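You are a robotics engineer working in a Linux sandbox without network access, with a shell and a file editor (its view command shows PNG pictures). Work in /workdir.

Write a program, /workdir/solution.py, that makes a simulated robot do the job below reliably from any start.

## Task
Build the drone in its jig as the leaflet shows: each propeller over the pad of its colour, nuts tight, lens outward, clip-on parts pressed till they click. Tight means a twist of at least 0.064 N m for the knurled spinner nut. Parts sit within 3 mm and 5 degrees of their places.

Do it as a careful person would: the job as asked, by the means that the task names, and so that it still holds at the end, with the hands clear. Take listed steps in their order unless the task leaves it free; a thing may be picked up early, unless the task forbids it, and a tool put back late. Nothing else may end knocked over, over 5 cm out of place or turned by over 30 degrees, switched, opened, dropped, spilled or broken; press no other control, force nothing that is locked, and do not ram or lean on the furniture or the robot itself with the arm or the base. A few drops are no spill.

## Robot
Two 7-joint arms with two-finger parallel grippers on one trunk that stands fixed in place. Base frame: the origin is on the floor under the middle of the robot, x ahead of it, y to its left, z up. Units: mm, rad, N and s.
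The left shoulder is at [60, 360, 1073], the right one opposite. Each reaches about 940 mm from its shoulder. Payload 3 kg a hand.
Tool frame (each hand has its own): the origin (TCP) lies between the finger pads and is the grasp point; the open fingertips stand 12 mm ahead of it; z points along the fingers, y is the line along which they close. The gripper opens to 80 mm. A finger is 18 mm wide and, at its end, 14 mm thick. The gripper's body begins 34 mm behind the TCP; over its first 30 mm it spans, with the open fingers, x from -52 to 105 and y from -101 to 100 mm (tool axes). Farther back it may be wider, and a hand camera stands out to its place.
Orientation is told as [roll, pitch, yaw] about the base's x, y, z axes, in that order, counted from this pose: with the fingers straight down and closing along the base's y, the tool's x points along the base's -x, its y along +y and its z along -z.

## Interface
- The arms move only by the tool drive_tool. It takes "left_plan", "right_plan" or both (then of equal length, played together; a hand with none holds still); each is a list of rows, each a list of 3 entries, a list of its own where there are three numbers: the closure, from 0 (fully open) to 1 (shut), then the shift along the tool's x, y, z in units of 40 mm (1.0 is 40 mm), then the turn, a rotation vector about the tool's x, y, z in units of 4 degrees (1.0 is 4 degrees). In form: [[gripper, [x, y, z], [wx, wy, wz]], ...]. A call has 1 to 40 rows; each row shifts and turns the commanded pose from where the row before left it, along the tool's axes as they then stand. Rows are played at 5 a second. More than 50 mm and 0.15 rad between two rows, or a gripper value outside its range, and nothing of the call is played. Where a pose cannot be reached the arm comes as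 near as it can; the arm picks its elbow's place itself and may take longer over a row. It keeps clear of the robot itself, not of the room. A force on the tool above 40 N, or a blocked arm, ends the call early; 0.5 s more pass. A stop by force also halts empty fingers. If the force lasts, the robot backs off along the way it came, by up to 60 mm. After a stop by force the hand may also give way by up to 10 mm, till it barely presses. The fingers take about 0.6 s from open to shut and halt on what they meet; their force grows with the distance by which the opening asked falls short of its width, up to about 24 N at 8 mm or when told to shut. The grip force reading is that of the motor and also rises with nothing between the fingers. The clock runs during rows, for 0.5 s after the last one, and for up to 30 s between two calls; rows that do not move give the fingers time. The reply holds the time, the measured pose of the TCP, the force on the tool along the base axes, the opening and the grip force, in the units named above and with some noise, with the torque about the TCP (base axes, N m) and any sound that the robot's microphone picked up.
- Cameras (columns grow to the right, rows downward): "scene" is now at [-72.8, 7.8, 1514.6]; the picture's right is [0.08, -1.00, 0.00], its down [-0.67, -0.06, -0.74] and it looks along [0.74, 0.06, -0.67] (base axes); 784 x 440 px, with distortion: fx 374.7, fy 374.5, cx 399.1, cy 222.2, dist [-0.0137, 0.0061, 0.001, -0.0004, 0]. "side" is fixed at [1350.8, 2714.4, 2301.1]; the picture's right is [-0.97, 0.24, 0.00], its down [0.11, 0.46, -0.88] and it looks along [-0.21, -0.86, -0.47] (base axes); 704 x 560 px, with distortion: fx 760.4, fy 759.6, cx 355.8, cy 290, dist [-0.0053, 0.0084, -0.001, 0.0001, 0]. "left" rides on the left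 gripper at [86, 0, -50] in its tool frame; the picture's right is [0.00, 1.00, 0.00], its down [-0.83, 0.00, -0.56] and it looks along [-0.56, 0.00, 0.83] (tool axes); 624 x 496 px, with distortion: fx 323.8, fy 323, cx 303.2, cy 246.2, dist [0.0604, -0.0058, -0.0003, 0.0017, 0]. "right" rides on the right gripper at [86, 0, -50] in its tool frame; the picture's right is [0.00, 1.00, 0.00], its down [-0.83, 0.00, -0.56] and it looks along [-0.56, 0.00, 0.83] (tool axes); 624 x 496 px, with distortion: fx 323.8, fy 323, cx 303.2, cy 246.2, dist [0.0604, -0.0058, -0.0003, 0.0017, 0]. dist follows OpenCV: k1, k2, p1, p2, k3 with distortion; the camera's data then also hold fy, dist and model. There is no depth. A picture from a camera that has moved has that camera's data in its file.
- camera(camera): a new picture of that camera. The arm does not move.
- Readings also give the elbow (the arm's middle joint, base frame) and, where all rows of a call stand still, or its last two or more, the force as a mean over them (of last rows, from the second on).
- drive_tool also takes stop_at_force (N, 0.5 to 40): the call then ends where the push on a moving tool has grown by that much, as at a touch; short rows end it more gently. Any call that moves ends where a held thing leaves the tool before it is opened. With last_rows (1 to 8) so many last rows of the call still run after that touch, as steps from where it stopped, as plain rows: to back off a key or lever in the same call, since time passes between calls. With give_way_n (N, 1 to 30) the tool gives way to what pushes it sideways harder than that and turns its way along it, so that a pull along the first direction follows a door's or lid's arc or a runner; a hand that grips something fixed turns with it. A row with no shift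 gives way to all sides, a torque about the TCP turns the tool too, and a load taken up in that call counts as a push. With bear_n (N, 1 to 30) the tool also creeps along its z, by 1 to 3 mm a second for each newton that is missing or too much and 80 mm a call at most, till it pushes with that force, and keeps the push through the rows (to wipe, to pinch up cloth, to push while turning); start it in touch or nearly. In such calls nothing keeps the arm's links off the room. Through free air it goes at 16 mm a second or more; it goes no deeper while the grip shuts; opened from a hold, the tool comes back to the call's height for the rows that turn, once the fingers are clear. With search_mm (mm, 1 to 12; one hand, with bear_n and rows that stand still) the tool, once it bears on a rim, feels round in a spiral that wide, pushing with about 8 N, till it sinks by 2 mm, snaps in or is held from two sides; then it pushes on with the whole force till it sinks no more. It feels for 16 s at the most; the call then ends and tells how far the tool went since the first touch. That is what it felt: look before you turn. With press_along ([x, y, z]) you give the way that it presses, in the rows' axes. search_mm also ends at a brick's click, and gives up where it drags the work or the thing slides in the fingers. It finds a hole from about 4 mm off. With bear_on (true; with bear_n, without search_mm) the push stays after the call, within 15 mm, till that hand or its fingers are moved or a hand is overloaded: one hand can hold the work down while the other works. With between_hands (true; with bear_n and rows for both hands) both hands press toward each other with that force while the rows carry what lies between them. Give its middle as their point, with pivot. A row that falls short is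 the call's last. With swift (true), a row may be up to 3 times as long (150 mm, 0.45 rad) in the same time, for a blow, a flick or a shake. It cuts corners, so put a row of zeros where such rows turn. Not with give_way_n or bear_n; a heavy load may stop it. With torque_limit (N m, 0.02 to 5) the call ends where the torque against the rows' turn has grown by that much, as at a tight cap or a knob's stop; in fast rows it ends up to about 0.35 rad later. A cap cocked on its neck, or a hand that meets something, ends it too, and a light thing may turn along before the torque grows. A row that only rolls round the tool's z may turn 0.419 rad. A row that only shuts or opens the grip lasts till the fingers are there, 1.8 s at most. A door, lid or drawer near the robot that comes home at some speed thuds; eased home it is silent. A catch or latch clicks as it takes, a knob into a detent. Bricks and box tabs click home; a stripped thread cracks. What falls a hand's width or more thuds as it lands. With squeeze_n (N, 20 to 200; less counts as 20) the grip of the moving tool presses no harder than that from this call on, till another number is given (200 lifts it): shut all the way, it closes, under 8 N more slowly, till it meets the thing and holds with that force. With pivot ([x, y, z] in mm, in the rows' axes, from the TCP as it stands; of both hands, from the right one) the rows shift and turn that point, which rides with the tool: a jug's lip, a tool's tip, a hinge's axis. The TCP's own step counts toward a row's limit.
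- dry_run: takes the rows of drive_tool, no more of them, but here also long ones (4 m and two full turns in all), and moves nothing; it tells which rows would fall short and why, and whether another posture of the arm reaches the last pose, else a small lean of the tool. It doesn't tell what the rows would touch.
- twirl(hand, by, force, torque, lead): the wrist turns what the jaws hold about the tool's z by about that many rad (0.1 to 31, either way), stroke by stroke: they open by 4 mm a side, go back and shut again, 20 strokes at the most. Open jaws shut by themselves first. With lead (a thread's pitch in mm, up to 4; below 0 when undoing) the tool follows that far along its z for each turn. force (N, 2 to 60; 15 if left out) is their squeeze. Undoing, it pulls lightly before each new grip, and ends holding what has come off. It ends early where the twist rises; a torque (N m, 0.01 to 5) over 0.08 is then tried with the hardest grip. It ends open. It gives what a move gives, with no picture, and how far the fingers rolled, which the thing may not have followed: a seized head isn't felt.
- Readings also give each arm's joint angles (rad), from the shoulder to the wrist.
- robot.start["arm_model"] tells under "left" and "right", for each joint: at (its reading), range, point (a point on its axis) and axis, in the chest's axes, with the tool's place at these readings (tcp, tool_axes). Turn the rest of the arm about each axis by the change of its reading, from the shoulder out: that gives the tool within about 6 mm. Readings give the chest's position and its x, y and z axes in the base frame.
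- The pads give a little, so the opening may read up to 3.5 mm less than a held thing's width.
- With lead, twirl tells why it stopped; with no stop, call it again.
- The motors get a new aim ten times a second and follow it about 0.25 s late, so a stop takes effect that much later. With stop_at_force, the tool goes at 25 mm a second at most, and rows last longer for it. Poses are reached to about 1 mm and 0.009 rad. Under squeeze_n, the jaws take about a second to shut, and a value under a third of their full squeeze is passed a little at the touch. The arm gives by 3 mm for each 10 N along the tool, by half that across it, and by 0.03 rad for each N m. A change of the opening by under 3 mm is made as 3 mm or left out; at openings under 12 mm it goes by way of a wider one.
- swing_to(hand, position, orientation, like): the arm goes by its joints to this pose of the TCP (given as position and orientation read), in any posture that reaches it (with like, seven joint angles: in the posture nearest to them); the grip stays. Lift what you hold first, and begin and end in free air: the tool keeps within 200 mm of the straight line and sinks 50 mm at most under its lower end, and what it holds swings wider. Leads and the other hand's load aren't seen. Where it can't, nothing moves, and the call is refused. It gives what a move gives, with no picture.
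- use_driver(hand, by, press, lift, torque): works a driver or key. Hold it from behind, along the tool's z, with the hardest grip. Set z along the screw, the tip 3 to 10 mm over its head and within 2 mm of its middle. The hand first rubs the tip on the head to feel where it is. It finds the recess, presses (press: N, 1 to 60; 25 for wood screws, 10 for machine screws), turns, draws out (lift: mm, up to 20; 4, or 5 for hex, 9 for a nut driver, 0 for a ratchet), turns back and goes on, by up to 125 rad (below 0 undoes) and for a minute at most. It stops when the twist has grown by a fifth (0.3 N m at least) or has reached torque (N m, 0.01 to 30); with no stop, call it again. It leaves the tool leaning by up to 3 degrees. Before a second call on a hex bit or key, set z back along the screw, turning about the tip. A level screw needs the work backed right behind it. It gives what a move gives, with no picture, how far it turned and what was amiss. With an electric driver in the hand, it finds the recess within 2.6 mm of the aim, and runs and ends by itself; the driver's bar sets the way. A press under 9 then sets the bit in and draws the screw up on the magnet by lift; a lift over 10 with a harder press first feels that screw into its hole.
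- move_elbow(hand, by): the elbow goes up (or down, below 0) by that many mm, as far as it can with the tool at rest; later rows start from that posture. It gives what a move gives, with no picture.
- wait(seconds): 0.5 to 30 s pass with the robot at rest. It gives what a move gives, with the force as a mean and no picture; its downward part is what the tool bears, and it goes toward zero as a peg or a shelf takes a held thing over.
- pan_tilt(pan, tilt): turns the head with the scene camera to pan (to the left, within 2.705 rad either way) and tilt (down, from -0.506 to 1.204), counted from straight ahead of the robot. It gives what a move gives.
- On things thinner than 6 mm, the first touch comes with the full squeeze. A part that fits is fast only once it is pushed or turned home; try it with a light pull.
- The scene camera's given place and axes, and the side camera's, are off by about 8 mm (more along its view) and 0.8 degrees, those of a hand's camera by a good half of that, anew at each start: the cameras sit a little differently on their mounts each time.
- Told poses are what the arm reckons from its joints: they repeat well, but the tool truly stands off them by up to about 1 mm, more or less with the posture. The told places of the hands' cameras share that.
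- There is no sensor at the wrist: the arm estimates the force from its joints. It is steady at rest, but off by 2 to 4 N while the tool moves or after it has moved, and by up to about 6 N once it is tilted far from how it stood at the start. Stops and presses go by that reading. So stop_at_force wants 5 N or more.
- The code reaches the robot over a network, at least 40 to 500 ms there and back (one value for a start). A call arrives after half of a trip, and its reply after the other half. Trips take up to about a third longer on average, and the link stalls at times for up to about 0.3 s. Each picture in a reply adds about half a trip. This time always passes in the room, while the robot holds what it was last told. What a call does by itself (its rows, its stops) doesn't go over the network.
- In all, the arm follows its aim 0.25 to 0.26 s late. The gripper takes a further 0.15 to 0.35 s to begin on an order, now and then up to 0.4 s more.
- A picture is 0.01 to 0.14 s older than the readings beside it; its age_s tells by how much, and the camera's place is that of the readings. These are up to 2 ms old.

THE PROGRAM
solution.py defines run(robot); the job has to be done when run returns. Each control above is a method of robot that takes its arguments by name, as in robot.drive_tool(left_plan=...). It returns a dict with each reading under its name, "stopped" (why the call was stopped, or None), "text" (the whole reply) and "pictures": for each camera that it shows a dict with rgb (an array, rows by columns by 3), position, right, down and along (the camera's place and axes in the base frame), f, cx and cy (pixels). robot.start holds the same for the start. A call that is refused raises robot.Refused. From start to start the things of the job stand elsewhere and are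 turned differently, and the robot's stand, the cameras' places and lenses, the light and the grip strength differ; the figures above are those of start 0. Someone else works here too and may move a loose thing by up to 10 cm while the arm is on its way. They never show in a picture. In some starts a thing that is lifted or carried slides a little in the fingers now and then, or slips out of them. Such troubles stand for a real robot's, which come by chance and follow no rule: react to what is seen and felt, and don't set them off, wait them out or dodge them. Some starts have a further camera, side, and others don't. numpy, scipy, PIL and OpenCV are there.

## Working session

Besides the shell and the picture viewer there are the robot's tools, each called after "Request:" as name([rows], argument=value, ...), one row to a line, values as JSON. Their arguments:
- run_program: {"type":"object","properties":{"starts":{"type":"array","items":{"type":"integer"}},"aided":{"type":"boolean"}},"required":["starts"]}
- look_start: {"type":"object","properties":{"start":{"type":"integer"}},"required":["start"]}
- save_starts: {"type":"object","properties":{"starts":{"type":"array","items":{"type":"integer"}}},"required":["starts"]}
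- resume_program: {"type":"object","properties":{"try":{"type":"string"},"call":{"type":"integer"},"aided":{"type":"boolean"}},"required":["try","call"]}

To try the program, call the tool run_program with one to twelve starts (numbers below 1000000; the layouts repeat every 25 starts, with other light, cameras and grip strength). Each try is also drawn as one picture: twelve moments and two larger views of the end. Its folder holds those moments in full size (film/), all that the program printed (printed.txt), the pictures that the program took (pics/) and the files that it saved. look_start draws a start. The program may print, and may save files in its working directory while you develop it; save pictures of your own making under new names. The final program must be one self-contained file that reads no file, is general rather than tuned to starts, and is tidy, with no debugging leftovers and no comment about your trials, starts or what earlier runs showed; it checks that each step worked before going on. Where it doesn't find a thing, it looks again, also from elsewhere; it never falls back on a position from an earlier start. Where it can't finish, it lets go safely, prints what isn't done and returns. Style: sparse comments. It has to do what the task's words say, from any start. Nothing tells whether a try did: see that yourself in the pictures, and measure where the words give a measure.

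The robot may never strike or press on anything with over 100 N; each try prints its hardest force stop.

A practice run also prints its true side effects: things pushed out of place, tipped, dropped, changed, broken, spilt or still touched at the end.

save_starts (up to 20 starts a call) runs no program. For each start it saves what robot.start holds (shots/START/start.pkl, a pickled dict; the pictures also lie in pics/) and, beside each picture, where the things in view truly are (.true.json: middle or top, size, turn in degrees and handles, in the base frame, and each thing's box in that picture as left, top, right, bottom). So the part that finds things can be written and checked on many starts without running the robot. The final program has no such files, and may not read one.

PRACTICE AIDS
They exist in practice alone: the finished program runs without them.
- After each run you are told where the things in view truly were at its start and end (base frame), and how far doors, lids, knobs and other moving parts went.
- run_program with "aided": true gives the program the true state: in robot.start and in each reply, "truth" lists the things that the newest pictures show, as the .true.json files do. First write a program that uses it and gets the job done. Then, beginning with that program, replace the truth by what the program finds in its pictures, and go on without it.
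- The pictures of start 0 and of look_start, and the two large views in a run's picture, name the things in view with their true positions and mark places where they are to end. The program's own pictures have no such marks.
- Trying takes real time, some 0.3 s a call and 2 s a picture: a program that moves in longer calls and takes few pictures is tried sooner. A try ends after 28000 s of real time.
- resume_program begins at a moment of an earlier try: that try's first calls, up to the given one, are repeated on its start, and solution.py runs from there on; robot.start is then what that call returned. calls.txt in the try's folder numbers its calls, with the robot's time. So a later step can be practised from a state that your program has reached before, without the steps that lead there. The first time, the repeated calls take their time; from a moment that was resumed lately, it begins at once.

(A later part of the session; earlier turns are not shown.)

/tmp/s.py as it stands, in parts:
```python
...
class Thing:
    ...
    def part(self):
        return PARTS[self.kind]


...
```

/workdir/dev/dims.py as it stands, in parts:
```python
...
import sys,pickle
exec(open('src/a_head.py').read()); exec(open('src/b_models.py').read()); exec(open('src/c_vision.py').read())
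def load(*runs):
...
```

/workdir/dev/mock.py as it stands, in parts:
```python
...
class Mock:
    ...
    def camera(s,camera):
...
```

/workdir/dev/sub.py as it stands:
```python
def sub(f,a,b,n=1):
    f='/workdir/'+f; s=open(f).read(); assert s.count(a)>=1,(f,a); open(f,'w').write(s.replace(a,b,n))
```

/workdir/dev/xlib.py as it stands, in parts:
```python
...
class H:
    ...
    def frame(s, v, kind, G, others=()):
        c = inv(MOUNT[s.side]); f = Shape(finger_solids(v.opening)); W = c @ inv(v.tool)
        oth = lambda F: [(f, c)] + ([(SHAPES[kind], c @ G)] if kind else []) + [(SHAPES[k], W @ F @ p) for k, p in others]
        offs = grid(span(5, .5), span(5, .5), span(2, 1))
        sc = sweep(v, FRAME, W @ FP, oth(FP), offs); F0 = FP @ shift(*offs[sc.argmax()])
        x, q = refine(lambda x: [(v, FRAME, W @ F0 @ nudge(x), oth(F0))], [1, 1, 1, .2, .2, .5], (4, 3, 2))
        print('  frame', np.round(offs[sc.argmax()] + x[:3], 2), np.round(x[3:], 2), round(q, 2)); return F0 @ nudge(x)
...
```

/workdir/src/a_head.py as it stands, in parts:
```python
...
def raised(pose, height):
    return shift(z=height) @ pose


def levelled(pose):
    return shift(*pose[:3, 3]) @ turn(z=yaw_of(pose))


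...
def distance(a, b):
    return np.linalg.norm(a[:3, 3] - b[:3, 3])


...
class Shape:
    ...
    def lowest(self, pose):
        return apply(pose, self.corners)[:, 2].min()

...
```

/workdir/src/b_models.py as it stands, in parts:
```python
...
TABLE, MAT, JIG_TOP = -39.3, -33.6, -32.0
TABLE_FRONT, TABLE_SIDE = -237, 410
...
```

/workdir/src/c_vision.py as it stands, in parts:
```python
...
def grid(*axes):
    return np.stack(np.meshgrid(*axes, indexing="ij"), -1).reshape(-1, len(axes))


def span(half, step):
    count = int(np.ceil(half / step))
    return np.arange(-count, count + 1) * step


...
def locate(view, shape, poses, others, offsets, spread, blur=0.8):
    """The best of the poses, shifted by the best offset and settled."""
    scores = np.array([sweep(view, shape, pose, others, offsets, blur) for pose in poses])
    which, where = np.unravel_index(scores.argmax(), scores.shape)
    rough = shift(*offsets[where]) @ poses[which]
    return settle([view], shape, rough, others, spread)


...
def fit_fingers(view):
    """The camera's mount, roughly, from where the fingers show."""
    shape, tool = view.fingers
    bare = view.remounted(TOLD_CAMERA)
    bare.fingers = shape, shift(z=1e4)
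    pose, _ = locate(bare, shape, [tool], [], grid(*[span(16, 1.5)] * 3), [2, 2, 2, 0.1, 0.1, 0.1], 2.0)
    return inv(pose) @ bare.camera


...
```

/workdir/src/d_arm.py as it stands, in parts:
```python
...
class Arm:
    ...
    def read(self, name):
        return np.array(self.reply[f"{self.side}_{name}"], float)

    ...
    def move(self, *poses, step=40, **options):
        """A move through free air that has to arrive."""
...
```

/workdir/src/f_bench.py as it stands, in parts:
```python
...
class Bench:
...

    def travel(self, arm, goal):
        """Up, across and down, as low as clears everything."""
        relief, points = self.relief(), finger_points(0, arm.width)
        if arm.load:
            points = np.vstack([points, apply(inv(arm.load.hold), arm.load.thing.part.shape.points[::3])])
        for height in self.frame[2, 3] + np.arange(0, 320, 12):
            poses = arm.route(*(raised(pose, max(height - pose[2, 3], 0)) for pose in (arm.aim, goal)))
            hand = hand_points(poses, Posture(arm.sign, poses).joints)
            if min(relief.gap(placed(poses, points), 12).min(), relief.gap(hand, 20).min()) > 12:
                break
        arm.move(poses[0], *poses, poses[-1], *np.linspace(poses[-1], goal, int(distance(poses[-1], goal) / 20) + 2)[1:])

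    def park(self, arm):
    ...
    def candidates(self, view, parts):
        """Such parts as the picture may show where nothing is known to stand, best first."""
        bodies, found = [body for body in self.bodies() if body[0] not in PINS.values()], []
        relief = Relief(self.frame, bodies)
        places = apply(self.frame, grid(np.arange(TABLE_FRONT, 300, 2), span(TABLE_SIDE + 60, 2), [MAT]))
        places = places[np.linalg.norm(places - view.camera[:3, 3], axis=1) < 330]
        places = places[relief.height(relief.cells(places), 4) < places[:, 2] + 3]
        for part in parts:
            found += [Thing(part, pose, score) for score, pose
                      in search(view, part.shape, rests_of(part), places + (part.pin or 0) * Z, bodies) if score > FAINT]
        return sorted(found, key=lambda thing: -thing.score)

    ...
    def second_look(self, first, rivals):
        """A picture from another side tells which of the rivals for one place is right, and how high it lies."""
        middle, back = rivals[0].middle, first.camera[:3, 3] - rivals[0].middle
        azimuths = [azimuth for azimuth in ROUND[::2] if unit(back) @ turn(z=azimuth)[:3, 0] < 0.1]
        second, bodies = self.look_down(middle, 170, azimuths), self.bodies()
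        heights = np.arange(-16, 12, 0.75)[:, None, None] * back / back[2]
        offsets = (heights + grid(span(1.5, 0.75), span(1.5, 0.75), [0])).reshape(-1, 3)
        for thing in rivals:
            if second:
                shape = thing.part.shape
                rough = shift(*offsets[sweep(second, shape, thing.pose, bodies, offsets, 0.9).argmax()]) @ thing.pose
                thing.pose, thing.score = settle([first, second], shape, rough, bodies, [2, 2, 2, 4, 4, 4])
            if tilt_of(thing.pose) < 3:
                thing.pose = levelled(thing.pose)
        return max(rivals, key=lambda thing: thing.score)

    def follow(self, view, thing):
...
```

```bash
cd /workdir && cat dev/debug.py dev/rl.py dev/mock.py dev/t15.py dev/t16.py dev/show.py
```

```text
# ================================================================ development only
import sys, pickle, time, base64, zlib, traceback, os
np.set_printoptions(precision=2, suppress=True, linewidth=200)
LOG = dict(looks=[], states=[]); COUNT = [0]; JOB = [None]; CLOCK = [0]
RESUME = None
STOP_AFTER = None
_print = print
OUT = sys.stdout if 'M0' in globals() else open('log.txt', 'w')
def say(*a): _print(f'[{COUNT[0]:4d} {CLOCK[0]:6.0f}]', *a, flush=True, file=OUT)
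def print(*a):
    say('PRINT', *a)
    if OUT is not sys.stdout: _print(f'[{COUNT[0]}]', *a)
def six(a, b): return np.r_[(inv(a) @ b)[:3, 3], turn_between(a, b)]
def wsix(a, b): return np.r_[(b - a)[:3, 3], a[:3, :3] @ turn_between(a, b)]
def code(part): return part.kind if part.rest is None else (part.kind, FALLEN[part.kind].index(part))
def decode(c): return PARTS[c] if isinstance(c, str) else FALLEN[c[0]][c[1]]
def state(job):
    def carry(c): return c and dict(kind=code(c.thing.part), pose=c.thing.pose, grip=c.thing.part.grips.index(c.grip), grasp=c.grasp, gripped=c.gripped, hold=c.hold, target=c.target)
    return dict(frame=job.frame, leaflet=job.leaflet, loose=[(code(t.part), t.pose, t.score) for t in job.loose], pins=[(7.8 * (s is not PINS[0]), p) for s, p in job.pins],
                built={s.name: p for s, p in job.built.items()}, clicked=[s.name for s in job.clicked],
                arms=[dict(mount=a.mount, closure=a.closure, aim=a.aim, load=carry(a.load)) for a in job.arms])
def restore(job, s):
    named = {st.name: st for st in STEPS}
    job.frame, job.leaflet, job.pins = s['frame'], s['leaflet'], [(PINS[p[0]], p[1]) if isinstance(p, tuple) else (PINS[0], p) for p in s['pins']]
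    job.loose = [Thing(decode(t[0]), *t[1:]) for t in s['loose']]; job.built = {named[k]: p for k, p in s['built'].items()}; job.clicked = {named[k] for k in s['clicked']}
    for a, d in zip(job.arms, s['arms']):
        a.mount, a.closure, a.aim = d['mount'], d['closure'], d['aim']
        c = d['load']
        if c: t = Thing(decode(c['kind']), c['pose']); a.load = Carry(0, a, t, t.part.grips[c['grip']], c['grasp'], c.get('gripped', c['hold']), c['hold'], c['target'])
class Proxy:
    def __init__(s, robot): s.r = robot; s.start = robot.start; s.Refused = robot.Refused
    def __getattr__(s, name):
        def call(**k):
            COUNT[0] += 1
            r = getattr(s.r, name)(**k); CLOCK[0] = r.get('clock', CLOCK[0])
            if r.get('stopped') or r.get('heard'): say('    !', name, r.get('stopped'), r.get('heard'))
            if name == 'camera':
                p = r['pictures'][k['camera']]; LOG['last'] = {a: b for a, b in p.items() if a != 'rgb'}
            elif name != 'dry_run': LOG['call'] = COUNT[0]
            return r
        return call
def wrap_method(cls, name, after=None, before=None):
    f = getattr(cls, name)
    def g(self, *a, **k):
        pre = before(self, *a, **k) if before else None
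        r = f(self, *a, **k)
        if after: after(self, pre, r, *a, **k)
        return r
    g.__name__ = name; setattr(cls, name, g)
LAST = {}
_refine, _locate = refine, locate
def refine(*a, **k):
    r = _refine(*a, **k); LAST['refine'] = r; LAST['shares'] = LAST.get('shares', [])[-1:] + [round(r[1], 2)]; return r
def locate(*a, **k):
    r = _locate(*a, **k); LAST['locate'] = r; return r
def posture(arm, T):
    p = Posture(arm.sign, T[None]); return f"az{np.degrees(np.arctan2(T[1, 0], T[0, 0])):.0f} t{180 - tilt_of(T):.0f} W{p.stretch[0]:.0f} b{p.bend[0]:.0f} r{p.roll[0]:.0f} s{p.twist[0]:.0f}"
def on_look(arm, pre, v):
    LOG['looks'].append(dict(call=COUNT[0], side=arm.side, tool=v.tool, width=arm.width, pic=LOG['last'], state=state(JOB[0]), why=traceback.extract_stack()[-3].name))
wrap_method(Arm, 'look', on_look)
wrap_method(Job, 'follow', lambda j, pre, r, v, t: (distance(v.tool, pre) < 75 or t not in j.loose or distance(pre, t.pose) > 3) and say('  follow', t.kind, pre[:3, 3], wsix(pre, LAST['locate'][0]), round(LAST['locate'][1], 2), '' if t in j.loose else 'GONE'), lambda j, v, t: t.pose)
wrap_method(Job, 'follow_frame', lambda j, pre, r, *a: say('  frame', j.frame[:3, 3], round(yaw_of(j.frame), 2), LAST['shares'][-2:]))
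wrap_method(Job, 'follow_load', lambda j, pre, r, *a: say('  load', wsix(a[0].tool @ inv(a[1].gripped), r), LAST['shares']))
wrap_method(Job, 'sight_load', lambda j, pre, r, a: say('  sight', wsix(inv(j.frame) @ a.load.target, r), 'F', a.read('ft_force'), 'w', a.width))
wrap_method(Job, 'gauge', lambda j, pre, r, v, s: say('  gauge', s.name, wsix(s.seat, j.built[s]), round(LAST['locate'][1], 2)))
wrap_method(Job, 'lower', lambda j, pre, r, a, g: say('  lower', r, 'off', (a.pose - g)[:3, 3], 'F', a.read('ft_force')))
wrap_method(Job, 'take', lambda j, pre, r, c: say('  took w', c.arm.width, 'grip', c.arm.read('grasp_force')), lambda j, c: say(' take', code(c.thing.part), c.arm.side, f'cost {c.cost:.1f} w{c.grip.width}', c.thing.pose[:3, 3], posture(c.arm, c.thing.pose @ c.grasp), '->', posture(c.arm, c.target @ c.hold)))
wrap_method(Job, 'take_stock', lambda j, pre, r: say('  stock', [(t.kind, round(float(t.score), 2)) for t in j.loose], 'missing', dict(j.missing())))
wrap_method(Job, 'candidates', lambda j, pre, r, v, parts: any(p.rest is not None for p in parts) and say('  cands', [(code(t.part), round(float(t.score), 2), *t.middle[:2].round().tolist()) for t in r[:5]]))
wrap_method(Job, 'second_look', lambda j, pre, r, v, rivals: say('  second', [(code(t.part), round(float(t.score), 2)) for t in rivals], r.pose[:3, 3] - [0, 0, j.frame[2, 3]], 'yaw', round(yaw_of(r.pose)), 'tilt', round(tilt_of(r.pose), 1)))
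wrap_method(Job, 'set_aside', lambda j, pre, r, a: say('  set aside', [(code(t.part), t.pose[:3, 3]) for t in j.loose[-1:]]))
wrap_method(Job, 'hold_down', lambda j, pre, r, a: say('  hold_down', a.side, posture(a, a.pose), 'sep', separation(a, a.pose[None], j.other(a)), 'w', a.width, 'lag', round(a.lag, 1), a.read('ft_force')))
wrap_method(Job, 'press_home', None, lambda j, s: say(' PRESS_HOME', s.name))
_sweep = plan_sweep
def plan_sweep(arms, relief, p, angle):
    r = _sweep(arms, relief, p, angle); say('  sweep', round(angle, 1), r[0] and (r[0].side, r[1][0][:3, 3], posture(r[0], r[1][0]), r[1][-1][:3, 3])); return r
wrap_method(Job, 'recover', None, lambda j: say(' RECOVER', [(a.side, a.pose[:3, 3], a.width, a.read('joint angles')) for a in j.arms]))
wrap_method(Job, 'get_bearings', lambda j, pre, r: say(' bearings', j.frame[:3, 3], [six(TOLD_CAMERA, a.mount) for a in j.arms], j.leaflet[:3, 3]))
PRESS = []
wrap_method(Arm, 'push', lambda a, pre, r, *b, **k: PRESS.append(f"{a.pose[2, 3]:.1f}/{a.read('ft_force')[2]:.0f}"))
wrap_method(Job, 'press', lambda j, pre, r, a, s, c: say('  press', s in j.clicked, ' '.join(PRESS)), lambda j, *a: PRESS.clear())
_strokes = plan_strokes
def plan_strokes(*a):
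    r = _strokes(*a); say('  strokes', r[0].side, r[1], wrap(r[2][0]), r[2][0] - r[2][-1], len(r[2]) - 1); return r
SKIP = [None]
_persist = Job.persist
def persist(j, action, *a):
    if a and isinstance(a[0], Step):
        name = f'{action.__name__} {a[0].name}'
        if SKIP[0] and name != SKIP[0]: return
        SKIP[0] = None
        if name == STOP_AFTER: raise SystemExit
        say('==', name, f'real {time.time() - LOG["t0"]:.0f} cpu {time.process_time():.0f}')
        LOG['states'].append(dict(call=LOG.get('call'), step=name, state=state(j)))
        pickle.dump(LOG, open('log.pkl', 'wb'))
    return _persist(j, action, *a)
Job.persist = persist
wrap_method(Job, '__init__', lambda j, *a: JOB.__setitem__(0, j))
_run = run
def run(robot):
    LOG['t0'] = time.time()
    if RESUME:
        s = pickle.loads(zlib.decompress(base64.b64decode(RESUME)))
        Job.get_bearings = lambda j: restore(j, s['state'])
        Job.take_stock = lambda j: None
        SKIP[0] = s['step']; COUNT[0] = s['call']
    try: _run(Proxy(robot))
    except SystemExit: pass
    except Exception: print(traceback.format_exc()[-1500:])
    finally:
        say('end', f'real {time.time() - LOG["t0"]:.0f} cpu {time.process_time():.0f}'); pickle.dump(LOG, open('log.pkl', 'wb'))
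exec(open('/workdir/dev/lib.py').read())
import os
class FakeArm: pass
def runlog(run):
    L=pickle.load(open(f'/workdir/runs/{run}/log.pkl','rb'))
    fs=sorted((f for f in os.listdir(f'/workdir/runs/{run}/pics') if f.endswith('.png') and not f.startswith('000_')),key=lambda f:int(f.split('_')[0]))
    # keep camera-call pictures only
    L['files']=fs
    return L
def view_of(run,look,L=None):
    for f in look.get('files',[]): pass
    rgb=cv2.imread(f"/workdir/runs/{run}/pics/{look['file']}")[:,:,::-1]
    a=look['state']['arms'][look['side']=='right']
    return View(dict(look['pic'],rgb=rgb),look['tool'],look['width'],a['mount'])
def looks(run):
    L=runlog(run); fs=L['files']
    pos={}
    for f in fs:
        j=json.load(open(f'/workdir/runs/{run}/pics/{f[:-4]}.json')); pos[f]=np.array(j['position'])
    k=0
    for l in L['looks']:
        while not (l['side'] in fs[k] and np.abs(pos[fs[k]]-np.array(l['pic']['position'])).max()<.11): k+=1
        l['file']=fs[k]; k+=1
    return L['looks']
class R0:
    start={f'{s}_{k}':v for s in('left','right') for k,v in dict(position=[0,0,0],orientation=[0,0,0],grip_width=80).items()}
def decode(c): return PARTS[c] if isinstance(c, str) else FALLEN[c[0]][c[1]]
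def job_of(s):
    job=Job(R0); named={st.name:st for st in STEPS}
    job.frame,job.leaflet,job.pins=s['frame'],s['leaflet'],[(PINS[p[0]], p[1]) if isinstance(p, tuple) else (PINS[0], p) for p in s['pins']]
    job.loose=[Thing(decode(t[0]),*t[1:]) for t in s['loose']]; job.built={named[k]:p for k,p in s['built'].items()}; job.clicked={named[k] for k in s['clicked']}
    for a,d in zip(job.arms,s['arms']):
        a.mount,a.closure,a.aim=d['mount'],d['closure'],d['aim']; c=d['load']
        if c: t=Thing(decode(c['kind']),c['pose']); a.load=Carry(0,a,t,t.part.grips[c['grip']],c['grasp'], c.get('gripped', c['hold']), c['hold'],c['target'])
    return job
"""Kinematic stand-in for logic tests: python3 dev/mock.py LAYOUT"""
import sys, os
exec(open('/workdir/dev/lib.py').read())
exec(compile(open('/workdir/dev/debug.py').read(),'debug','exec'))
RGB=dict(orange=(235,130,35),teal=(40,150,165),yellow=(230,205,40),red=(150,25,25),blue=(30,60,150),purple=(90,55,140),green=(30,110,55),white=(235,235,235),black=(35,35,38),steel=(125,122,120),brass=(190,160,80),grey=(90,90,95),hole=(8,8,8),grommet=(200,200,130),pad=(50,50,50),mat=(175,175,180))
INTR=dict(f=323.8,fy=323,cx=303.2,cy=246.2,dist=[0.0604,-0.0058,-0.0003,0.0017,0])
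class Refused(Exception): pass
class Mock:
    Refused=Refused
    def __init__(s,n):
        s.F=shift(769.8,62.3,782); s.L=pickle.load(open('/workdir/dev/lay.pkl','rb'))[n][1]; s.things=[dict(kind=k,pose=P,seat=None,click=False) for k,P in layout(n)]
        st=pickle.load(open(f'/workdir/shots/{n}/start.pkl','rb'))
        s.aim={h:shift(*st[h+'_position'])@DOWN for h in M0}; s.pose=dict(s.aim); s.w={h:80. for h in M0}; s.held={h:None for h in M0}; s.t=0; s.f={h:0 for h in M0}; s.hook=None
        v=View(dict(INTR,rgb=np.zeros((496,624,3)) ),np.eye(4),80,np.eye(4)); s.rays=v.rays(grid(np.arange(496.),np.arange(624.))[:,::-1].copy())
        s.mats=[(Shape([box('mat',330,230,TABLE,MAT,(-20,y))]),s.F) for y in (260,-260)]
        s.start=s.reply()
    def reply(s,**k):
        r=dict(stopped=None,text='',clock=s.t,pictures={}); r.update(k)
        for h in M0:
            r[h+'_position']=s.pose[h][:3,3]+np.random.randn(3)*.1; r[h+'_orientation']=Rotation.from_matrix((s.pose[h]@inv(DOWN))[:3,:3]).as_euler('xyz')
            r[h+'_grip_width']=s.w[h]; r[h+'_ft_force']=[0,0,s.f[h]]; r[h+'_grasp_force']=0; r[h+'_joint angles']=[0]*7
        return r
    def floor(s,t,P):
        for st in STEPS:
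            if st.kind==t['kind'] and np.linalg.norm((s.F@st.seat-P)[:2,3])<2: 
                return (s.F@st.seat)[2,3]+(t.get('rise',4.3) if st.kind=='nut' else 1.3*(PARTS[st.kind].clicks and not t['click'])),st
        return (748.3 if abs(P[1,3]-62)>145 else 745.3),None
    def drive_tool(s,left_plan=None,right_plan=None,**k):
        h='left' if left_plan else 'right'; rows=left_plan or right_plan; assert len(rows)<=40; heard=None; s.t+=.7
        for g,d,w in rows:
            assert np.linalg.norm(d)*40<=50 and np.radians(4*np.linalg.norm(w))<=(.419 if abs(w[0])+abs(w[1])<1e-6 else .15),(d,w)
            s.t+=.2; s.aim[h]=s.aim[h]@rigid(np.array(d)*40,turn(*np.array(w)*4)[:3,:3]); P=s.aim[h].copy(); want=80*(1-g); t=s.held[h]; s.f[h]=0
            p=Posture(1 if h=='left' else -1,P[None])
            if p.spare[0]<-8: print('MOCK posture',h,P[:3,3],p.stretch,p.bend,p.roll)
            if t and want>s.w[h]:
                s.held[h]=None; z,st=s.floor(t,t['pose']); t['seat']=st; t['pose']=shift(*(s.F@st.seat if st else t['pose'])[:2,3],z)@turn(z=yaw_of(t['pose'])); t=None; s.aim[h]=P=s.pose[h]
            if t:
                Q=P@t['rel']; z,st=s.floor(t,Q)
                if st and st.kind=='nut' and t['seat']:
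                    t['rise']=max(t.get('rise',4.3)+wrap(yaw_of(Q)-yaw_of(t['pose']))*.8/360,0)
                if Q[2,3]<z:
                    s.f[h]=1.5*(z-Q[2,3]); P=raised(P,z-Q[2,3])
                    if st and PARTS[st.kind].clicks and not t['click'] and s.f[h]>18: t['click']=True; heard='snap'
                t['pose']=P@t['rel']
            elif want<s.w[h]:
                s.t+=.5; s.w[h]=want
                for t in s.things:
                    c=apply(inv(t['pose'])@P,PAD_MIDDLE*Z); part=PARTS[t['kind']]
                    if want==0 and np.hypot(*c[:2])<(26 if t['kind']=='battery' else 5) and 0<c[2]<part.height+9:
                        s.w[h]=part.grips[-1 if t['kind']=='canopy' and c[2]>38 else 0].width-.5; s.held[h]=t; t['rel']=inv(P)@t['pose']
            else: s.t+=.4*(want>s.w[h]); s.w[h]=want
            s.pose[h]=P
            for t in s.things:
                if s.w[h]==0 and t['seat'] and 'prop' in t['kind']:
                    for _ in range(20):
                        q=apply(inv(t['pose'])@P,grid([-8.65,0,8.65],[-14,-7,0,7,14],np.arange(-6,12.1,1))); q=q[(abs(q[:,2]-5)<1)&(abs(q[:,1])<63)&(abs(q[:,0])<7.4)]
                        if len(q): t['pose']=t['pose']@turn(z=.5*np.sign(q[0,0]*q[0,1]))
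            if s.hook and s.hook(s,h): return s.reply(stopped='the held thing left')
        return s.reply(**({'heard':heard} if heard else {}))
    def camera(s,camera):
        C=s.pose[camera]@M0[camera]; eye=C[:3,3]; rays=s.rays@C[:3,:3].T
        depth=np.where(rays[:,2]<-.01,(745-eye[2])/np.minimum(rays[:,2],-.01),1e4); col=np.tile([95.,150,125],(len(rays),1))
        for sh,P in s.mats+[(FRAME,s.F),(JIG,s.F),(LEAFLET,s.L),(finger_shape(s.w[camera]),s.pose[camera])]+[(PARTS[t['kind']].shape,t['pose']) for t in s.things]:
            to=apply(P,sh.middle)-eye; near=np.flatnonzero(to@to-(rays@to)**2<sh.radius**2)
            if not len(near): continue
            d,c=sh.cast(apply(inv(P),eye),rays[near]@P[:3,:3]); hit=d<depth[near]; depth[near[hit]]=d[hit]
            for name in np.unique(c[hit]): col[near[hit&(c==name)]]=RGB[name]
        pts=(rays*depth[:,None]).reshape(496,624,3); n=unit(np.cross(*np.gradient(pts,axis=(0,1))))
        im=col.reshape(496,624,3)*(.72+.28*abs(n@unit(np.array([.3,.4,1]))))[...,None]
        im=np.clip(cv2.GaussianBlur(im,(0,0),.7)+np.random.randn(496,624,3)*1.5,0,255).astype(np.uint8); cv2.imwrite('/workdir/v/mock.png',im[:,:,::-1])
        return dict(pictures={camera:dict(INTR,rgb=im)})
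if __name__=='__main__':
    os.chdir('/tmp'); m=Mock(int(sys.argv[1]))
    if len(sys.argv)>2: exec(open(sys.argv[2]).read())
    run(m)
    for t in m.things: print(t['kind'],t['seat'] and t['seat'].name,t['click'],t.get('rise'))
exec(open('/workdir/dev/dims2.py').read())
ims=[]
for run,kind,pairs in (('018_start3','nut',((372,378),(378,374),(376,372))),('018_start6','motor',((267,275),(273,269),(269,267)))):
    L={l['call']:l for l in looks(run)}
    for a,b in pairs:
        j=job_of(L[a]['state']); v,w=view_of(run,L[a]),view_of(run,L[b]); t0=time.time()
        C=j.candidates(v,[PARTS[kind],*FALLEN[kind]]); print(run,a,round(time.time()-t0,1),[(t.part.rest is not None,round(float(t.score),2),t.middle.round().tolist()) for t in C[:5]])
        j.look_down=lambda *a:w
        R=[t for t in C if np.linalg.norm(t.middle-C[0].middle)<20]; best=j.second_look(v,R)
        print('    ',[(t.part.rest is not None,round(float(t.score),2)) for t in R],best.pose[:3,3]-[0,0,j.frame[2,3]],round(yaw_of(best.pose)),round(tilt_of(best.pose),1))
        ims+=[crop(x,best.part.shape,best.pose,[],4,(300,300)) for x in (v,w)]
    j.loose.append(best); t0=time.time(); c=j.plan_aside(best); print('plan',round(time.time()-t0,1),c.cost,c.arm and (c.arm.side,six(np.eye(4),c.grasp),180-tilt_of(best.pose@c.grasp),180-tilt_of(c.target@c.hold),tilt_of(c.target)))
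cv2.imwrite('v/a.png',tile(ims,6))
exec(open('/workdir/dev/rl.py').read())
sc=[]
for n in range(0,25,2):
    st=pickle.load(open(f'/workdir/shots/{n}/start.pkl','rb'))
    class R: start=st
    row=[]
    for a in (Arm(R,'left'),Arm(R,'right')):
        v=View(st['pictures'][a.side],a.pose,a.width,a.mount); a.mount=fit_fingers(v); v=v.remounted(a.mount)
        f=find_frame(v); row.append((six(TOLD_CAMERA,a.mount)[:3].round(1).tolist(),f is not None and (f[:3,3].round().tolist(),round(float(locate(v,FRAME,[f],[],np.zeros((1,3)),[3,3,5,.7,.7,2])[1]),2))))
    print(n,row)
exec(open('/workdir/dev/rl.py').read())
# show.py run call call ... [-m]: pictures of looks (with the known bodies drawn if -m)
run=sys.argv[1]; calls=[int(a) for a in sys.argv[2:] if a[0]!='-']; ims=[]
L=looks(run)
for c in calls:
    l=min(L,key=lambda l:abs(l['call']-c)); v=view_of(run,l); items=[]
    if '-m' in sys.argv and l['state']['frame'] is not None:
        j=job_of(l['state']); a=j.arms[l['side']=='right']; B=j.bodies()
        if a.load: B.append((a.load.thing.part.shape,v.tool@inv(a.load.hold)))
        items=[(s,p,[b for b in B if b[1] is not p]) for s,p in B if s not in (LEAFLET,JIG)]
    sc=2 if len(calls)==1 else 1.5 if len(calls)<=4 else 1
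    im=draw(v,items,sc); cv2.putText(im,f"{l['call']} {l['side']} {l['why']}",(5,20),0,.6,(255,0,255),2); ims.append(im)
cv2.imwrite('/workdir/v/a.png',tile(ims,1 if len(ims)==1 else 2 if len(ims)<=4 else 3))
```

```bash
cd /workdir && cat dev/lib.py dev/sub.py dev/dims2.py; export OMP_NUM_THREADS=1; time python3 dev/t16.py; ls runs; grep -h bearings runs/018_start*/log.txt
```

```text
import sys,pickle,json,glob,time,collections
np_src=''.join(open(f).read() for f in sorted(glob.glob('/workdir/src/*.py')))
exec(compile(np_src,'sol','exec'))
np.set_printoptions(precision=2,suppress=True,linewidth=170)
def draw(v,items,sc=1.5,col=None):
    im=cv2.resize(np.clip(v.rgb[:,:,::-1],0,255).astype(np.uint8),None,fx=sc,fy=sc,interpolation=cv2.INTER_CUBIC)
    for it in items:
        shape,pose,others=it[:3]
        m=Match(v,shape,pose,others,2); e=m.errors(v,pose); px=v.project(apply(pose,m.points))
        for p,ee,w in zip(px,e,m.weight):
            cv2.circle(im,tuple(np.round(((p+.5)*sc-.5)*8).astype(int).tolist()),6,(0,255,0) if abs(ee)<.7 and w>.15 else (0,0,255),-1,cv2.LINE_AA,3)
        if len(it)>3: cv2.putText(im,it[3],tuple((v.project(pose[:3,3])*sc+[8,-8]).astype(int).tolist()),0,.45,(255,0,255),1,cv2.LINE_AA)
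    return im
def tile(ims,cols):
    ims=list(ims)
    while len(ims)%cols: ims.append(np.zeros_like(ims[0]))
    return np.vstack([np.hstack(ims[i:i+cols]) for i in range(0,len(ims),cols)])
def six(a,b):
    d=inv(a)@b; return np.r_[d[:3,3],turn_between(a,b)]
KIND={'motor':'motor','propeller':'orange propeller','power board':'power board','flight board':'flight board','knurled spinner nut':'nut','nose camera':'nose camera','canopy':'canopy','flight battery':'battery','position puck':'puck','tail aerial':'antenna'}
def truth(n):
    out={}
    for f in glob.glob(f'/workdir/shots/{n}/pics/*.true.json'):
        for t in json.load(open(f))['things']: out[(t['name'],tuple(t['centre']))]=t
    return list(out.values())
def layout(n):
    out=[]
    for t in truth(n):
        P=shift(*t['centre'][:2],t['foot_top_z'][0]+.3)@turn(z=t['yaw']+90); k=KIND[t['name']]
        if k=='nose camera': P=P@shift(4.65)
        out.append([k,P])
    pr=sorted([o for o in out if 'prop' in o[0]],key=lambda o:o[1][0,3]); pr[1][0]=pr[2][0]='teal propeller'
    ref=[o[1] for o in out if o[0]=='flight board'][0]; R0=shift(819.5,-196.2,748.3)@turn(z=6.8)
    for k,p in (('battery',(904.5,-191.7)),('antenna',(887,-257)),('puck',(767.8,-264.9))):
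        out.append([k,ref@inv(R0)@shift(*p,748.3)@turn(z=6.8)])
    return out
M0={'left': TOLD_CAMERA @ nudge([2.54, -2.18, 3.53, .15, -.06, .32]), 'right': TOLD_CAMERA @ nudge([4.6, 1.58, 1.0, .35, -.43, -.3])}
def load(*runs):
    V={}
    for r in runs:
        for s in pickle.load(open(f'/workdir/runs/{r}/shots.pkl','rb')):
            v=View(s['pic'],s['last'][s['hand']+'_grip_width'],M0[s['hand']]); v.hand=s['hand']; v.last=s['last']; V[r[:3]+s['name']]=v
    return V
def sub(f,a,b,n=1):
    f='/workdir/'+f; s=open(f).read(); assert s.count(a)>=1,(f,a); open(f,'w').write(s.replace(a,b,n))
exec(open('/workdir/dev/rl.py').read())
def corners(solids): return np.vstack([np.vstack(s[1]) for s in solids])
def fitdims(fn,P,S,sights,reaches=(4,3,2,2),spacing=1.5):
    """sights: [view,pose0,others,spread6]"""
    keys=list(S); P=dict(P); P0=dict(P); N=np.zeros((len(sights),6)); sp=np.r_[[S[k] for k in keys],np.concatenate([s[3] for s in sights])]
    for reach in reaches:
        sh=Shape(fn(P),spacing=spacing); M=[]
        for s,n in zip(sights,N):
            m=Match(s[0],sh,nudge_about(s[1],n),s[2],reach)
            m.index=cdist(m.points,sh.points).argmin(1) if len(m.points) else np.zeros(0,int); M.append(m)
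        def err(Q,N,only=None):
            C=corners(fn(Q)) if Q is not None else None; out=[]
            for i,(m,s,n) in enumerate(zip(M,sights,N)):
                if C is not None:
                    e=sh.edges[m.index]; a=sh.along[m.index]; m.points=C[e[:,0]]*(1-a)+C[e[:,1]]*a
                out.append(m.errors(s[0],nudge_about(s[1],n)))
            return out
        J=[np.concatenate(err({**P,k:P[k]+.01},N)) for k in keys]; E=err(P,N); e=np.concatenate(E); J=[(j-e)/.01 for j in J]
        off=np.r_[0,np.cumsum([len(x) for x in E])]
        D=[err(None,N+.01*d) for d in np.eye(6)]
        for i in range(len(sights)):
            for d in D:
                c=np.zeros(len(e)); c[off[i]:off[i+1]]=(d[i]-E[i])/.01; J.append(c)
        J=np.array(J).T; wt=np.concatenate([m.weight for m in M])
        x=np.r_[[P[k]-P0[k] for k in keys],N.ravel()]; st=0*x
        for sc in np.geomspace(reach/2,reach/5,6):
            w=.25*wt/(1+((e+J@st)/sc)**2)**2
            H=(J.T*w)@J+np.diag(sp**-2.); st=-np.linalg.solve(H,(J.T*w)@e+x/sp**2)
        for k,d in zip(keys,st): P[k]+=d
        N=N+st[len(keys):].reshape(-1,6); r=e+J@st
    sd=np.sqrt(np.diag(np.linalg.inv(H)))
    print('n',len(r),'inl',np.mean((abs(r)<1)*(wt>.15)).round(3),'med',np.median(abs(r[wt>.5])).round(3))
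    print(', '.join(f'{k}={P[k]:.2f}({s:.2f})' for k,s in zip(keys,sd)))
    return P,N
def crop(v,sh,pose,oth,sc=3,size=(640,800),text=''):
    im=draw(v,[(sh,pose,oth)],sc); c=(v.project(apply(pose,sh.middle))*sc)
    im=cv2.getRectSubPix(im,size,(float(c[0]),float(c[1]))); cv2.putText(im,text,(5,22),0,.7,(255,0,255),2); return im
0 [([1.9, -2.5, 3.6], ([771.0, 62.0, 783.0], 0.57)), ([4.1, 0.6, 2.1], False)]
2 [([-0.4, -0.6, -0.7], ([772.0, 63.0, 783.0], 0.51)), ([-1.3, 0.6, 2.1], ([773.0, 62.0, 788.0], 0.56))]
4 [([2.7, -1.8, -1.1], ([768.0, 62.0, 782.0], 0.56)), ([1.3, -0.8, 5.5], False)]
6 [([1.6, 4.4, 15.0], ([770.0, 63.0, 783.0], 0.55)), ([1.1, -2.2, -0.8], ([767.0, 61.0, 779.0], 0.59))]
8 [([0.7, 1.4, -8.3], ([770.0, 63.0, 782.0], 0.61)), ([7.4, 0.9, -1.7], ([765.0, 62.0, 781.0], 0.59))]
10 [([-3.0, -1.4, -5.8], ([770.0, 61.0, 783.0], 0.64)), ([3.7, -2.4, -4.6], ([769.0, 60.0, 781.0], 0.56))]
12 [([0.8, 4.9, -10.2], ([768.0, 63.0, 780.0], 0.57)), ([3.0, 1.9, 4.6], ([770.0, 60.0, 783.0], 0.57))]
14 [([0.4, 1.9, 5.9], ([770.0, 60.0, 784.0], 0.54)), ([-0.2, -0.0, -3.1], False)]
16 [([1.8, -2.6, -1.2], ([770.0, 62.0, 782.0], 0.52)), ([5.8, 2.8, -2.9], ([769.0, 59.0, 780.0], 0.54))]
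18 [([0.5, 6.3, 16.3], ([768.0, 63.0, 780.0], 0.59)), ([-1.4, 1.4, -3.0], ([771.0, 61.0, 782.0], 0.56))]
20 [([-3.1, 0.5, 1.9], ([769.0, 61.0, 783.0], 0.51)), ([0.9, 1.2, 17.2], ([769.0, 58.0, 781.0], 0.44))]
22 [([1.3, -2.2, -1.9], ([769.0, 61.0, 783.0], 0.57)), ([1.3, 1.3, 1.8], False)]
24 [([0.4, 0.6, -10.9], ([768.0, 62.0, 782.0], 0.46)), ([-0.6, -2.9, -7.3], False)]
003_start0
004_start0
005_start0
006_start0
007_start0
008_start0
009_start0
010_start0
011_start0
012_start0
013_start0
014_start0
015_start0
016_start1
016_start2
016_start3
016_start4
017_start0
017_start1
017_start2
017_start3
017_start4
017_start5
018_start0
018_start1
018_start2
018_start3
018_start4
018_start5
018_start6
018_start7
[  20     42]  bearings [769.99  61.66 781.91] [array([ 2.29, -2.46,  3.71,  0.04, -0.02,  0.16]), array([ 4.43,  1.52,  1.64,  0.37, -0.41, -0.39])] [979.8  190.32 745.99]
[  20     46]  bearings [770.52  63.11 782.86] [array([ 3.18,  3.1 , -4.55, -0.32,  0.12,  0.48]), array([-0.07,  4.42, -3.66, -0.19,  0.11,  0.09])] [978.34 209.13 745.13]
[  20     46]  bearings [770.03  61.89 781.92] [array([ 0.68, -0.36, -0.91, -0.1 , -0.2 ,  0.66]), array([-0.41,  0.17,  1.17,  0.29, -0.36, -0.38])] [1000.59  193.53  745.69]
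[  20     43]  bearings [769.9   62.15 782.38] [array([ 1.01, -0.07, -8.07, -0.11,  0.84, -0.18]), array([ 0.7 ,  0.35,  3.03, -0.25, -0.14,  0.47])] [986.95 199.85 747.75]
[  20     41]  bearings [769.75  61.81 781.82] [array([ 2.25, -2.05, -0.98, -0.21,  0.1 , -0.24]), array([ 1.26, -0.88,  6.2 , -0.22,  0.24,  0.36])] [978.56 100.27 745.14]
[  20     50]  bearings [770.11  61.74 782.19] [array([ 5.41,  0.16,  2.14,  0.03, -0.23,  0.26]), array([-8.68, -1.4 , -3.86, -0.35, -0.19,  0.09])] [975.32 184.36 745.88]
[  20     42]  bearings [770.49  62.4  782.03] [array([ 1.82,  4.22, 15.35, -0.16,  0.01,  0.06]), array([ 0.77, -2.8 , -0.26, -0.52,  0.36,  0.23])] [971.62 247.64 745.31]
[  20     46]  bearings [770.23  62.31 781.85] [array([ -2.2 ,  -4.54, -10.82,  -0.51,  -0.39,  -0.27]), array([ 3.3 , -0.2 , -3.65,  0.2 ,  0.13,  0.04])] [973.8  177.36 742.68]
real	0m7.851s
user	0m7.319s
sys	0m0.685s
```

```bash
cd /workdir && cat > /tmp/e1.py <<'EOF'
exec(open('/workdir/dev/sub.py').read())
sub('src/c_vision.py','''    pose, _ = locate(bare, shape, [tool], [], grid(*[span(16, 1.5)] * 3), [2, 2, 2, 0.1, 0.1, 0.1], 2.0)
''','''    offsets = grid(span(13, 1.3), span(13, 1.3), span(28, 2)) @ bare.camera[:3, :3].T
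    pose, _ = locate(bare, shape, [tool], [], offsets, [2, 2, 2, 0.1, 0.1, 0.1], 2.0)
''')
sub('src/f_bench.py','np.arange(TABLE_FRONT, 300, 2)','np.arange(TABLE_FRONT + 10, 300, 2)')
sub('src/f_bench.py','''                thing.pose = levelled(thing.pose)
''','''                thing.pose = levelled(thing.pose)
            thing.pose = raised(thing.pose, max(self.frame[2, 3] + TABLE - thing.part.shape.lowest(thing.pose), 0))
''')
sub('src/f_bench.py','''    def travel(self, arm, goal):
        """Up, across and down, as low as clears everything."""
''','''    def way(self, arm, goal):
        """Up, across and down, as low as clears everything."""
''')
sub('src/f_bench.py','''        arm.move(poses[0], *poses, poses[-1], *np.linspace(poses[-1], goal, int(distance(poses[-1], goal) / 20) + 2)[1:])
''','''        return [poses[0], *poses, *np.linspace(poses[-1], goal, int(distance(poses[-1], goal) / 20) + 2)]

    def travel(self, arm, goal):
        arm.move(*self.way(arm, goal))
''')
EOF
python3 /tmp/e1.py; export OMP_NUM_THREADS=1; sed -i 's/range(0,25,2)/range(25)/' dev/t16.py; time python3 dev/t16.py; python3 dev/t15.py; grep -n -B3 -A12 "antenna" runs/018_start0/log.txt | tail -50 | cut -c1-260
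```

```text
0 [([1.9, -2.5, 3.6], ([771.0, 62.0, 783.0], 0.57)), ([4.0, 1.3, 1.6], False)]
1 [([2.8, 3.8, -4.5], ([769.0, 64.0, 782.0], 0.51)), ([0.0, 4.6, -3.7], ([767.0, 61.0, 780.0], 0.54))]
2 [([-0.3, -0.6, -1.0], ([771.0, 63.0, 783.0], 0.51)), ([-0.3, -0.3, 2.4], ([772.0, 62.0, 787.0], 0.54))]
3 [([2.7, 0.1, -8.2], ([767.0, 59.0, 785.0], 0.53)), ([0.1, 0.5, 2.5], ([765.0, 64.0, 780.0], 0.52))]
4 [([2.0, -1.2, -0.1], ([770.0, 61.0, 781.0], 0.56)), ([1.2, -0.9, 6.4], False)]
5 [([4.6, 0.1, 1.9], ([770.0, 63.0, 783.0], 0.57)), ([-9.0, -0.9, -4.4], ([765.0, 62.0, 783.0], 0.62))]
6 [([1.6, 4.4, 15.0], ([770.0, 63.0, 783.0], 0.55)), ([1.1, -2.2, -0.8], ([767.0, 61.0, 779.0], 0.59))]
7 [([-2.6, -3.8, -11.5], ([768.0, 65.0, 780.0], 0.58)), ([2.9, -0.0, -2.5], False)]
8 [([0.7, 1.4, -8.3], ([770.0, 63.0, 782.0], 0.61)), ([6.9, 0.3, -3.2], ([764.0, 61.0, 781.0], 0.54))]
9 [([1.2, 4.0, 0.8], ([768.0, 64.0, 782.0], 0.61)), ([1.6, -3.4, 3.8], ([766.0, 61.0, 782.0], 0.63))]
10 [([-3.0, -1.4, -5.8], ([770.0, 61.0, 783.0], 0.64)), ([3.7, -2.4, -4.7], ([769.0, 60.0, 781.0], 0.56))]
11 [([-0.1, -2.4, -8.2], ([769.0, 64.0, 781.0], 0.56)), ([1.9, -0.7, -3.5], False)]
12 [([0.8, 4.9, -10.2], ([768.0, 63.0, 780.0], 0.57)), ([2.9, 1.8, 4.5], ([770.0, 60.0, 783.0], 0.57))]
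13 [([-0.5, -2.6, 4.7], ([769.0, 63.0, 782.0], 0.51)), ([4.4, 2.2, -1.3], ([774.0, 59.0, 781.0], 0.61))]
14 [([0.4, 1.9, 5.8], ([770.0, 60.0, 784.0], 0.54)), ([-0.2, -0.0, -3.1], False)]
15 [([-2.9, -1.0, -1.1], ([769.0, 62.0, 782.0], 0.6)), ([1.7, -1.0, -2.7], False)]
16 [([1.8, -2.6, -1.2], ([770.0, 62.0, 782.0], 0.52)), ([5.7, 2.8, -2.8], ([769.0, 59.0, 780.0], 0.54))]
17 [([-5.3, -2.8, -8.8], ([769.0, 62.0, 782.0], 0.48)), ([3.6, -5.0, -9.2], ([771.0, 58.0, 786.0], 0.56))]
18 [([0.6, 6.3, 16.0], ([767.0, 63.0, 780.0], 0.59)), ([-1.4, 1.4, -3.0], ([771.0, 61.0, 782.0], 0.56))]
19 [([4.1, 1.5, 2.2], ([768.0, 63.0, 782.0], 0.51)), ([4.0, 6.0, 9.7], False)]
20 [([-3.1, 0.5, 1.9], ([769.0, 61.0, 783.0], 0.51)), ([0.2, 1.6, 18.1], ([770.0, 58.0, 781.0], 0.44))]
21 [([0.7, 3.3, 5.5], ([767.0, 60.0, 782.0], 0.59)), ([-3.8, 0.8, 6.2], False)]
22 [([1.3, -2.2, -1.9], ([769.0, 61.0, 783.0], 0.57)), ([1.3, 1.3, 1.8], False)]
23 [([-2.7, 1.7, 3.2], ([767.0, 61.0, 781.0], 0.58)), ([3.7, 2.8, -8.4], False)]
24 [([0.4, 0.6, -10.9], ([768.0, 62.0, 782.0], 0.46)), ([-0.6, -2.9, -7.3], False)]
018_start3 372 2.4 [(True, 0.35, [719.0, 236.0, 756.0]), (True, 0.2, [711.0, 369.0, 756.0]), (False, 0.2, [721.0, 235.0, 759.0])]
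     [(True, 0.48), (False, 0.14)] [714.38 237.53 -39.3 ] -165 0.0
018_start3 378 1.9 [(True, 0.23, [711.0, 369.0, 756.0]), (False, 0.23, [718.0, 238.0, 759.0]), (True, 0.21, [618.0, 245.0, 756.0]), (True, 0.2, [717.0, 241.0, 756.0])]
     [(True, 0.09)] [710.24 361.04 -25.43] -135 0.0
018_start3 376 1.9 [(True, 0.51, [722.0, 237.0, 756.0]), (False, 0.19, [725.0, 237.0, 759.0])]
     [(True, 0.49), (False, 0.19)] [713.29 237.98 -39.3 ] -166 0.0
plan 0.1 inf None
018_start6 267 0.4 [(True, 0.36, [694.0, -218.0, 762.0]), (False, 0.19, [694.0, -222.0, 758.0])]
     [(True, 0.52), (False, 0.22)] [ 695.95 -217.76  -34.92] 21 0.0
018_start6 273 0.5 [(True, 0.51, [694.0, -218.0, 762.0]), (False, 0.29, [693.0, -219.0, 758.0])]
     [(True, 0.57), (False, 0.24)] [ 695.43 -218.68  -36.24] 19 0.0
018_start6 269 0.4 [(True, 0.54, [693.0, -218.0, 762.0]), (False, 0.23, [692.0, -221.0, 758.0])]
     [(True, 0.54), (False, 0.19)] [ 695.58 -218.87  -35.74] 19 0.0
plan 0.3 20.723925982817736 ('right', array([  1.16,   0.  ,  19.  , 177.27,  -0.  , -31.26]), np.float64(20.0), np.float64(44.0), np.float64(64.00000000000001))
484-[ 812   1515]   sight [ 0.74 -0.92 10.41  0.29 -0.04 -0.44] F [1.3 0.7 0.9] w 15.0
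485:[ 813   1516] PRINT the antenna does not go on.
486-[ 813   1516]  RECOVER [('left', array([864.9,  61.8, 861.6]), 15.0, array([-2.43, -1.25,  2.46,  0.94,  0.85,  0.74, -3.44])), ('right', array([ 429.1, -479. , 1021.5]), 59.9, array([-0.24, -0.43, -0.07,  2.65, -0.04,  0.92, -2.72]))]
487-[ 816   1521]   load [ 2.72  0.89 -0.35  0.57 -1.68  0.  ] [0.53, 0.78]
488-[ 818   1524]   lower True off [ 0.05 -0.28  2.17] F [-1.4  1.5  7.1]
489:[ 822   1526]  take antenna left cost 10.2 w15.8 [609.16  60.95 744.08] az20 t27 W515 b23 r-77 s61 -> az-20 t27 W691 b29 r-179 s0
490-[ 829   1535]   took w 15.2 grip 23.3
491-[ 831   1538]   load [ 0.86  0.02  0.35 -0.16 -0.88 -0.01] [0.8, 0.8]
492-[ 831   1538]   frame [769.79  62.2  781.02] 0.13 [0.72, 0.72]
493-[ 831   1538]   sight [ 0.64  0.05 20.99 -0.29 -0.94 -0.03] F [-0.4 -1.2  2. ] w 15.2
494-[ 835   1543]   lower False off [-0.51 -0.16  4.03] F [ 2.5 -0.2  2. ]
495-[ 836   1543]   load [ 1.91 -0.34  0.46 -0.4  -1.73 -0.02] [0.71, 0.71]
496-[ 836   1543]   frame [769.82  62.33 781.04] 0.11 [0.64, 0.64]
497-[ 836   1543]   sight [ 0.57 -0.5   4.47 -0.06 -0.92 -0.02] F [ 2.5 -0.2  2. ] w 15.2
498-[ 839   1546]   load [ 1.94 -0.35  0.49 -0.49 -1.82 -0.01] [0.81, 0.76]
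499-[ 839   1546]   frame [769.87  62.58 780.81] 0.12 [0.7, 0.7]
500-[ 839   1546]   sight [-0.11 -0.35 19.86 -0.17 -0.33  0.14] F [1.  0.3 0.6] w 15.2
501-[ 843   1550]   lower False off [ 0.49 -0.34  4.38] F [ 0.5 -0.7  2. ]
--
530-[ 873   1578]   load [ 2.33 -0.65  0.66 -0.7  -2.13 -0.02] [0.76, 0.74]
531-[ 873   1578]   frame [769.93  62.13 780.82] 0.09 [0.65, 0.65]
532-[ 873   1578]   sight [ 0.84 -1.1   9.44  0.16 -0.17  0.12] F [ 0.8 -0.3  1.3] w 15.2
533:[ 874   1580] PRINT the antenna does not go on.
534-[ 874   1580]  RECOVER [('left', array([864.9,  61.3, 860.4]), 15.2, array([-2.44, -1.24,  2.48,  0.94,  0.83,  0.73, -3.44])), ('right', array([ 429.1, -479. , 1021.5]), 59.9, array([-0.24, -0.43, -0.07,  2.65, -0.04,  0.92, -2.72]))]
535-[ 877   1585]   load [ 2.14  0.89  0.43  0.83 -2.1  -0.01] [0.78, 0.78]
536-[ 879   1587]   lower True off [ 0.44 -0.04  1.42] F [-1.3  2.   7.9]
537:[ 883   1591]  take antenna left cost 10.2 w15.8 [608.16  60.89 743.88] az30 t27 W522 b29 r-71 s55 -> az-20 t27 W691 b29 r-179 s0
538-[ 890   1599]   took w 15.1 grip 23.7
539-[ 892   1603]   load [ 1.84 -0.75  0.59 -0.74 -1.66 -0.03] [0.82, 0.82]
540-[ 892   1603]   frame [769.99  62.12 780.89] 0.16 [0.68, 0.68]
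541-[ 892   1603]   sight [ 2.34  0.31 20.69 -0.59 -1.82  0.3 ] F [0.9 0.  0.7] w 15.1
542-[ 896   1607]   lower False off [ 0.95 -0.29  4.33] F [0.8 0.1 1.9]
543-[ 897   1607]   load [ 2.46 -0.85  0.57 -0.76 -2.18 -0.03] [0.76, 0.74]
544-[ 897   1607]   frame [769.96  62.2  780.96] 0.13 [0.63, 0.64]
545-[ 897   1607]   sight [ 1.57 -0.11  4.75  0.12 -0.48  0.21] F [0.8 0.1 1.9] w 15.1
546-[ 900   1610]   load [ 2.51 -0.86  0.48 -0.92 -2.36  0.01] [0.79, 0.79]
547-[ 900   1610]   frame [770.07  62.83 780.95] 0.15 [0.7, 0.7]
548-[ 900   1610]   sight [ 0.16  0.3  19.94  0.03 -0.07 -0.27] F [1.2 0.4 0.5] w 15.1
549-[ 904   1615]   lower False off [ 0.88 -0.58  4.14] F [1.3 1.2 2.1]
--
578-[ 933   1642]   load [ 3.2  -1.24 -0.07 -0.74 -1.98 -0.01] [0.59, 0.73]
579-[ 933   1642]   frame [769.83  62.18 781.06] 0.18 [0.64, 0.64]
580-[ 933   1642]   sight [ 0.66 -1.16 10.27  0.54  1.23 -0.13] F [ 0.6 -0.1  1.7] w 15.1
581:[ 934   1643] PRINT the antenna does not go on.
582:[ 934   1643] PRINT Not done: install antenna, install puck
583-[ 934   1643]  RECOVER [('left', array([865.3,  62. , 860.9]), 15.1, array([-2.46, -1.25,  2.5 ,  0.9 ,  0.77,  0.78, -3.41])), ('right', array([ 429.1, -479. , 1021.5]), 59.9, array([-0.24, -0.43, -0.07,  2.65, -0.04,  0.92, -2.72]))]
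584-[ 937   1649]   load [-1.03 -0.28  0.14 -0.22  0.78 -0.03] [0.57, 0.57]
585-[ 939   1651]   lower True off [-0.09 -0.39  0.98] F [0.  1.2 4.1]
586:[ 943   1654]   follow antenna [609.83  61.68 744.06] [ 5.3   1.41  0.03  0.    0.   -0.05] 0.45 
587-[ 944   1659] end real 4033 cpu 71
real	0m15.197s
user	0m14.198s
sys	0m1.316s
```

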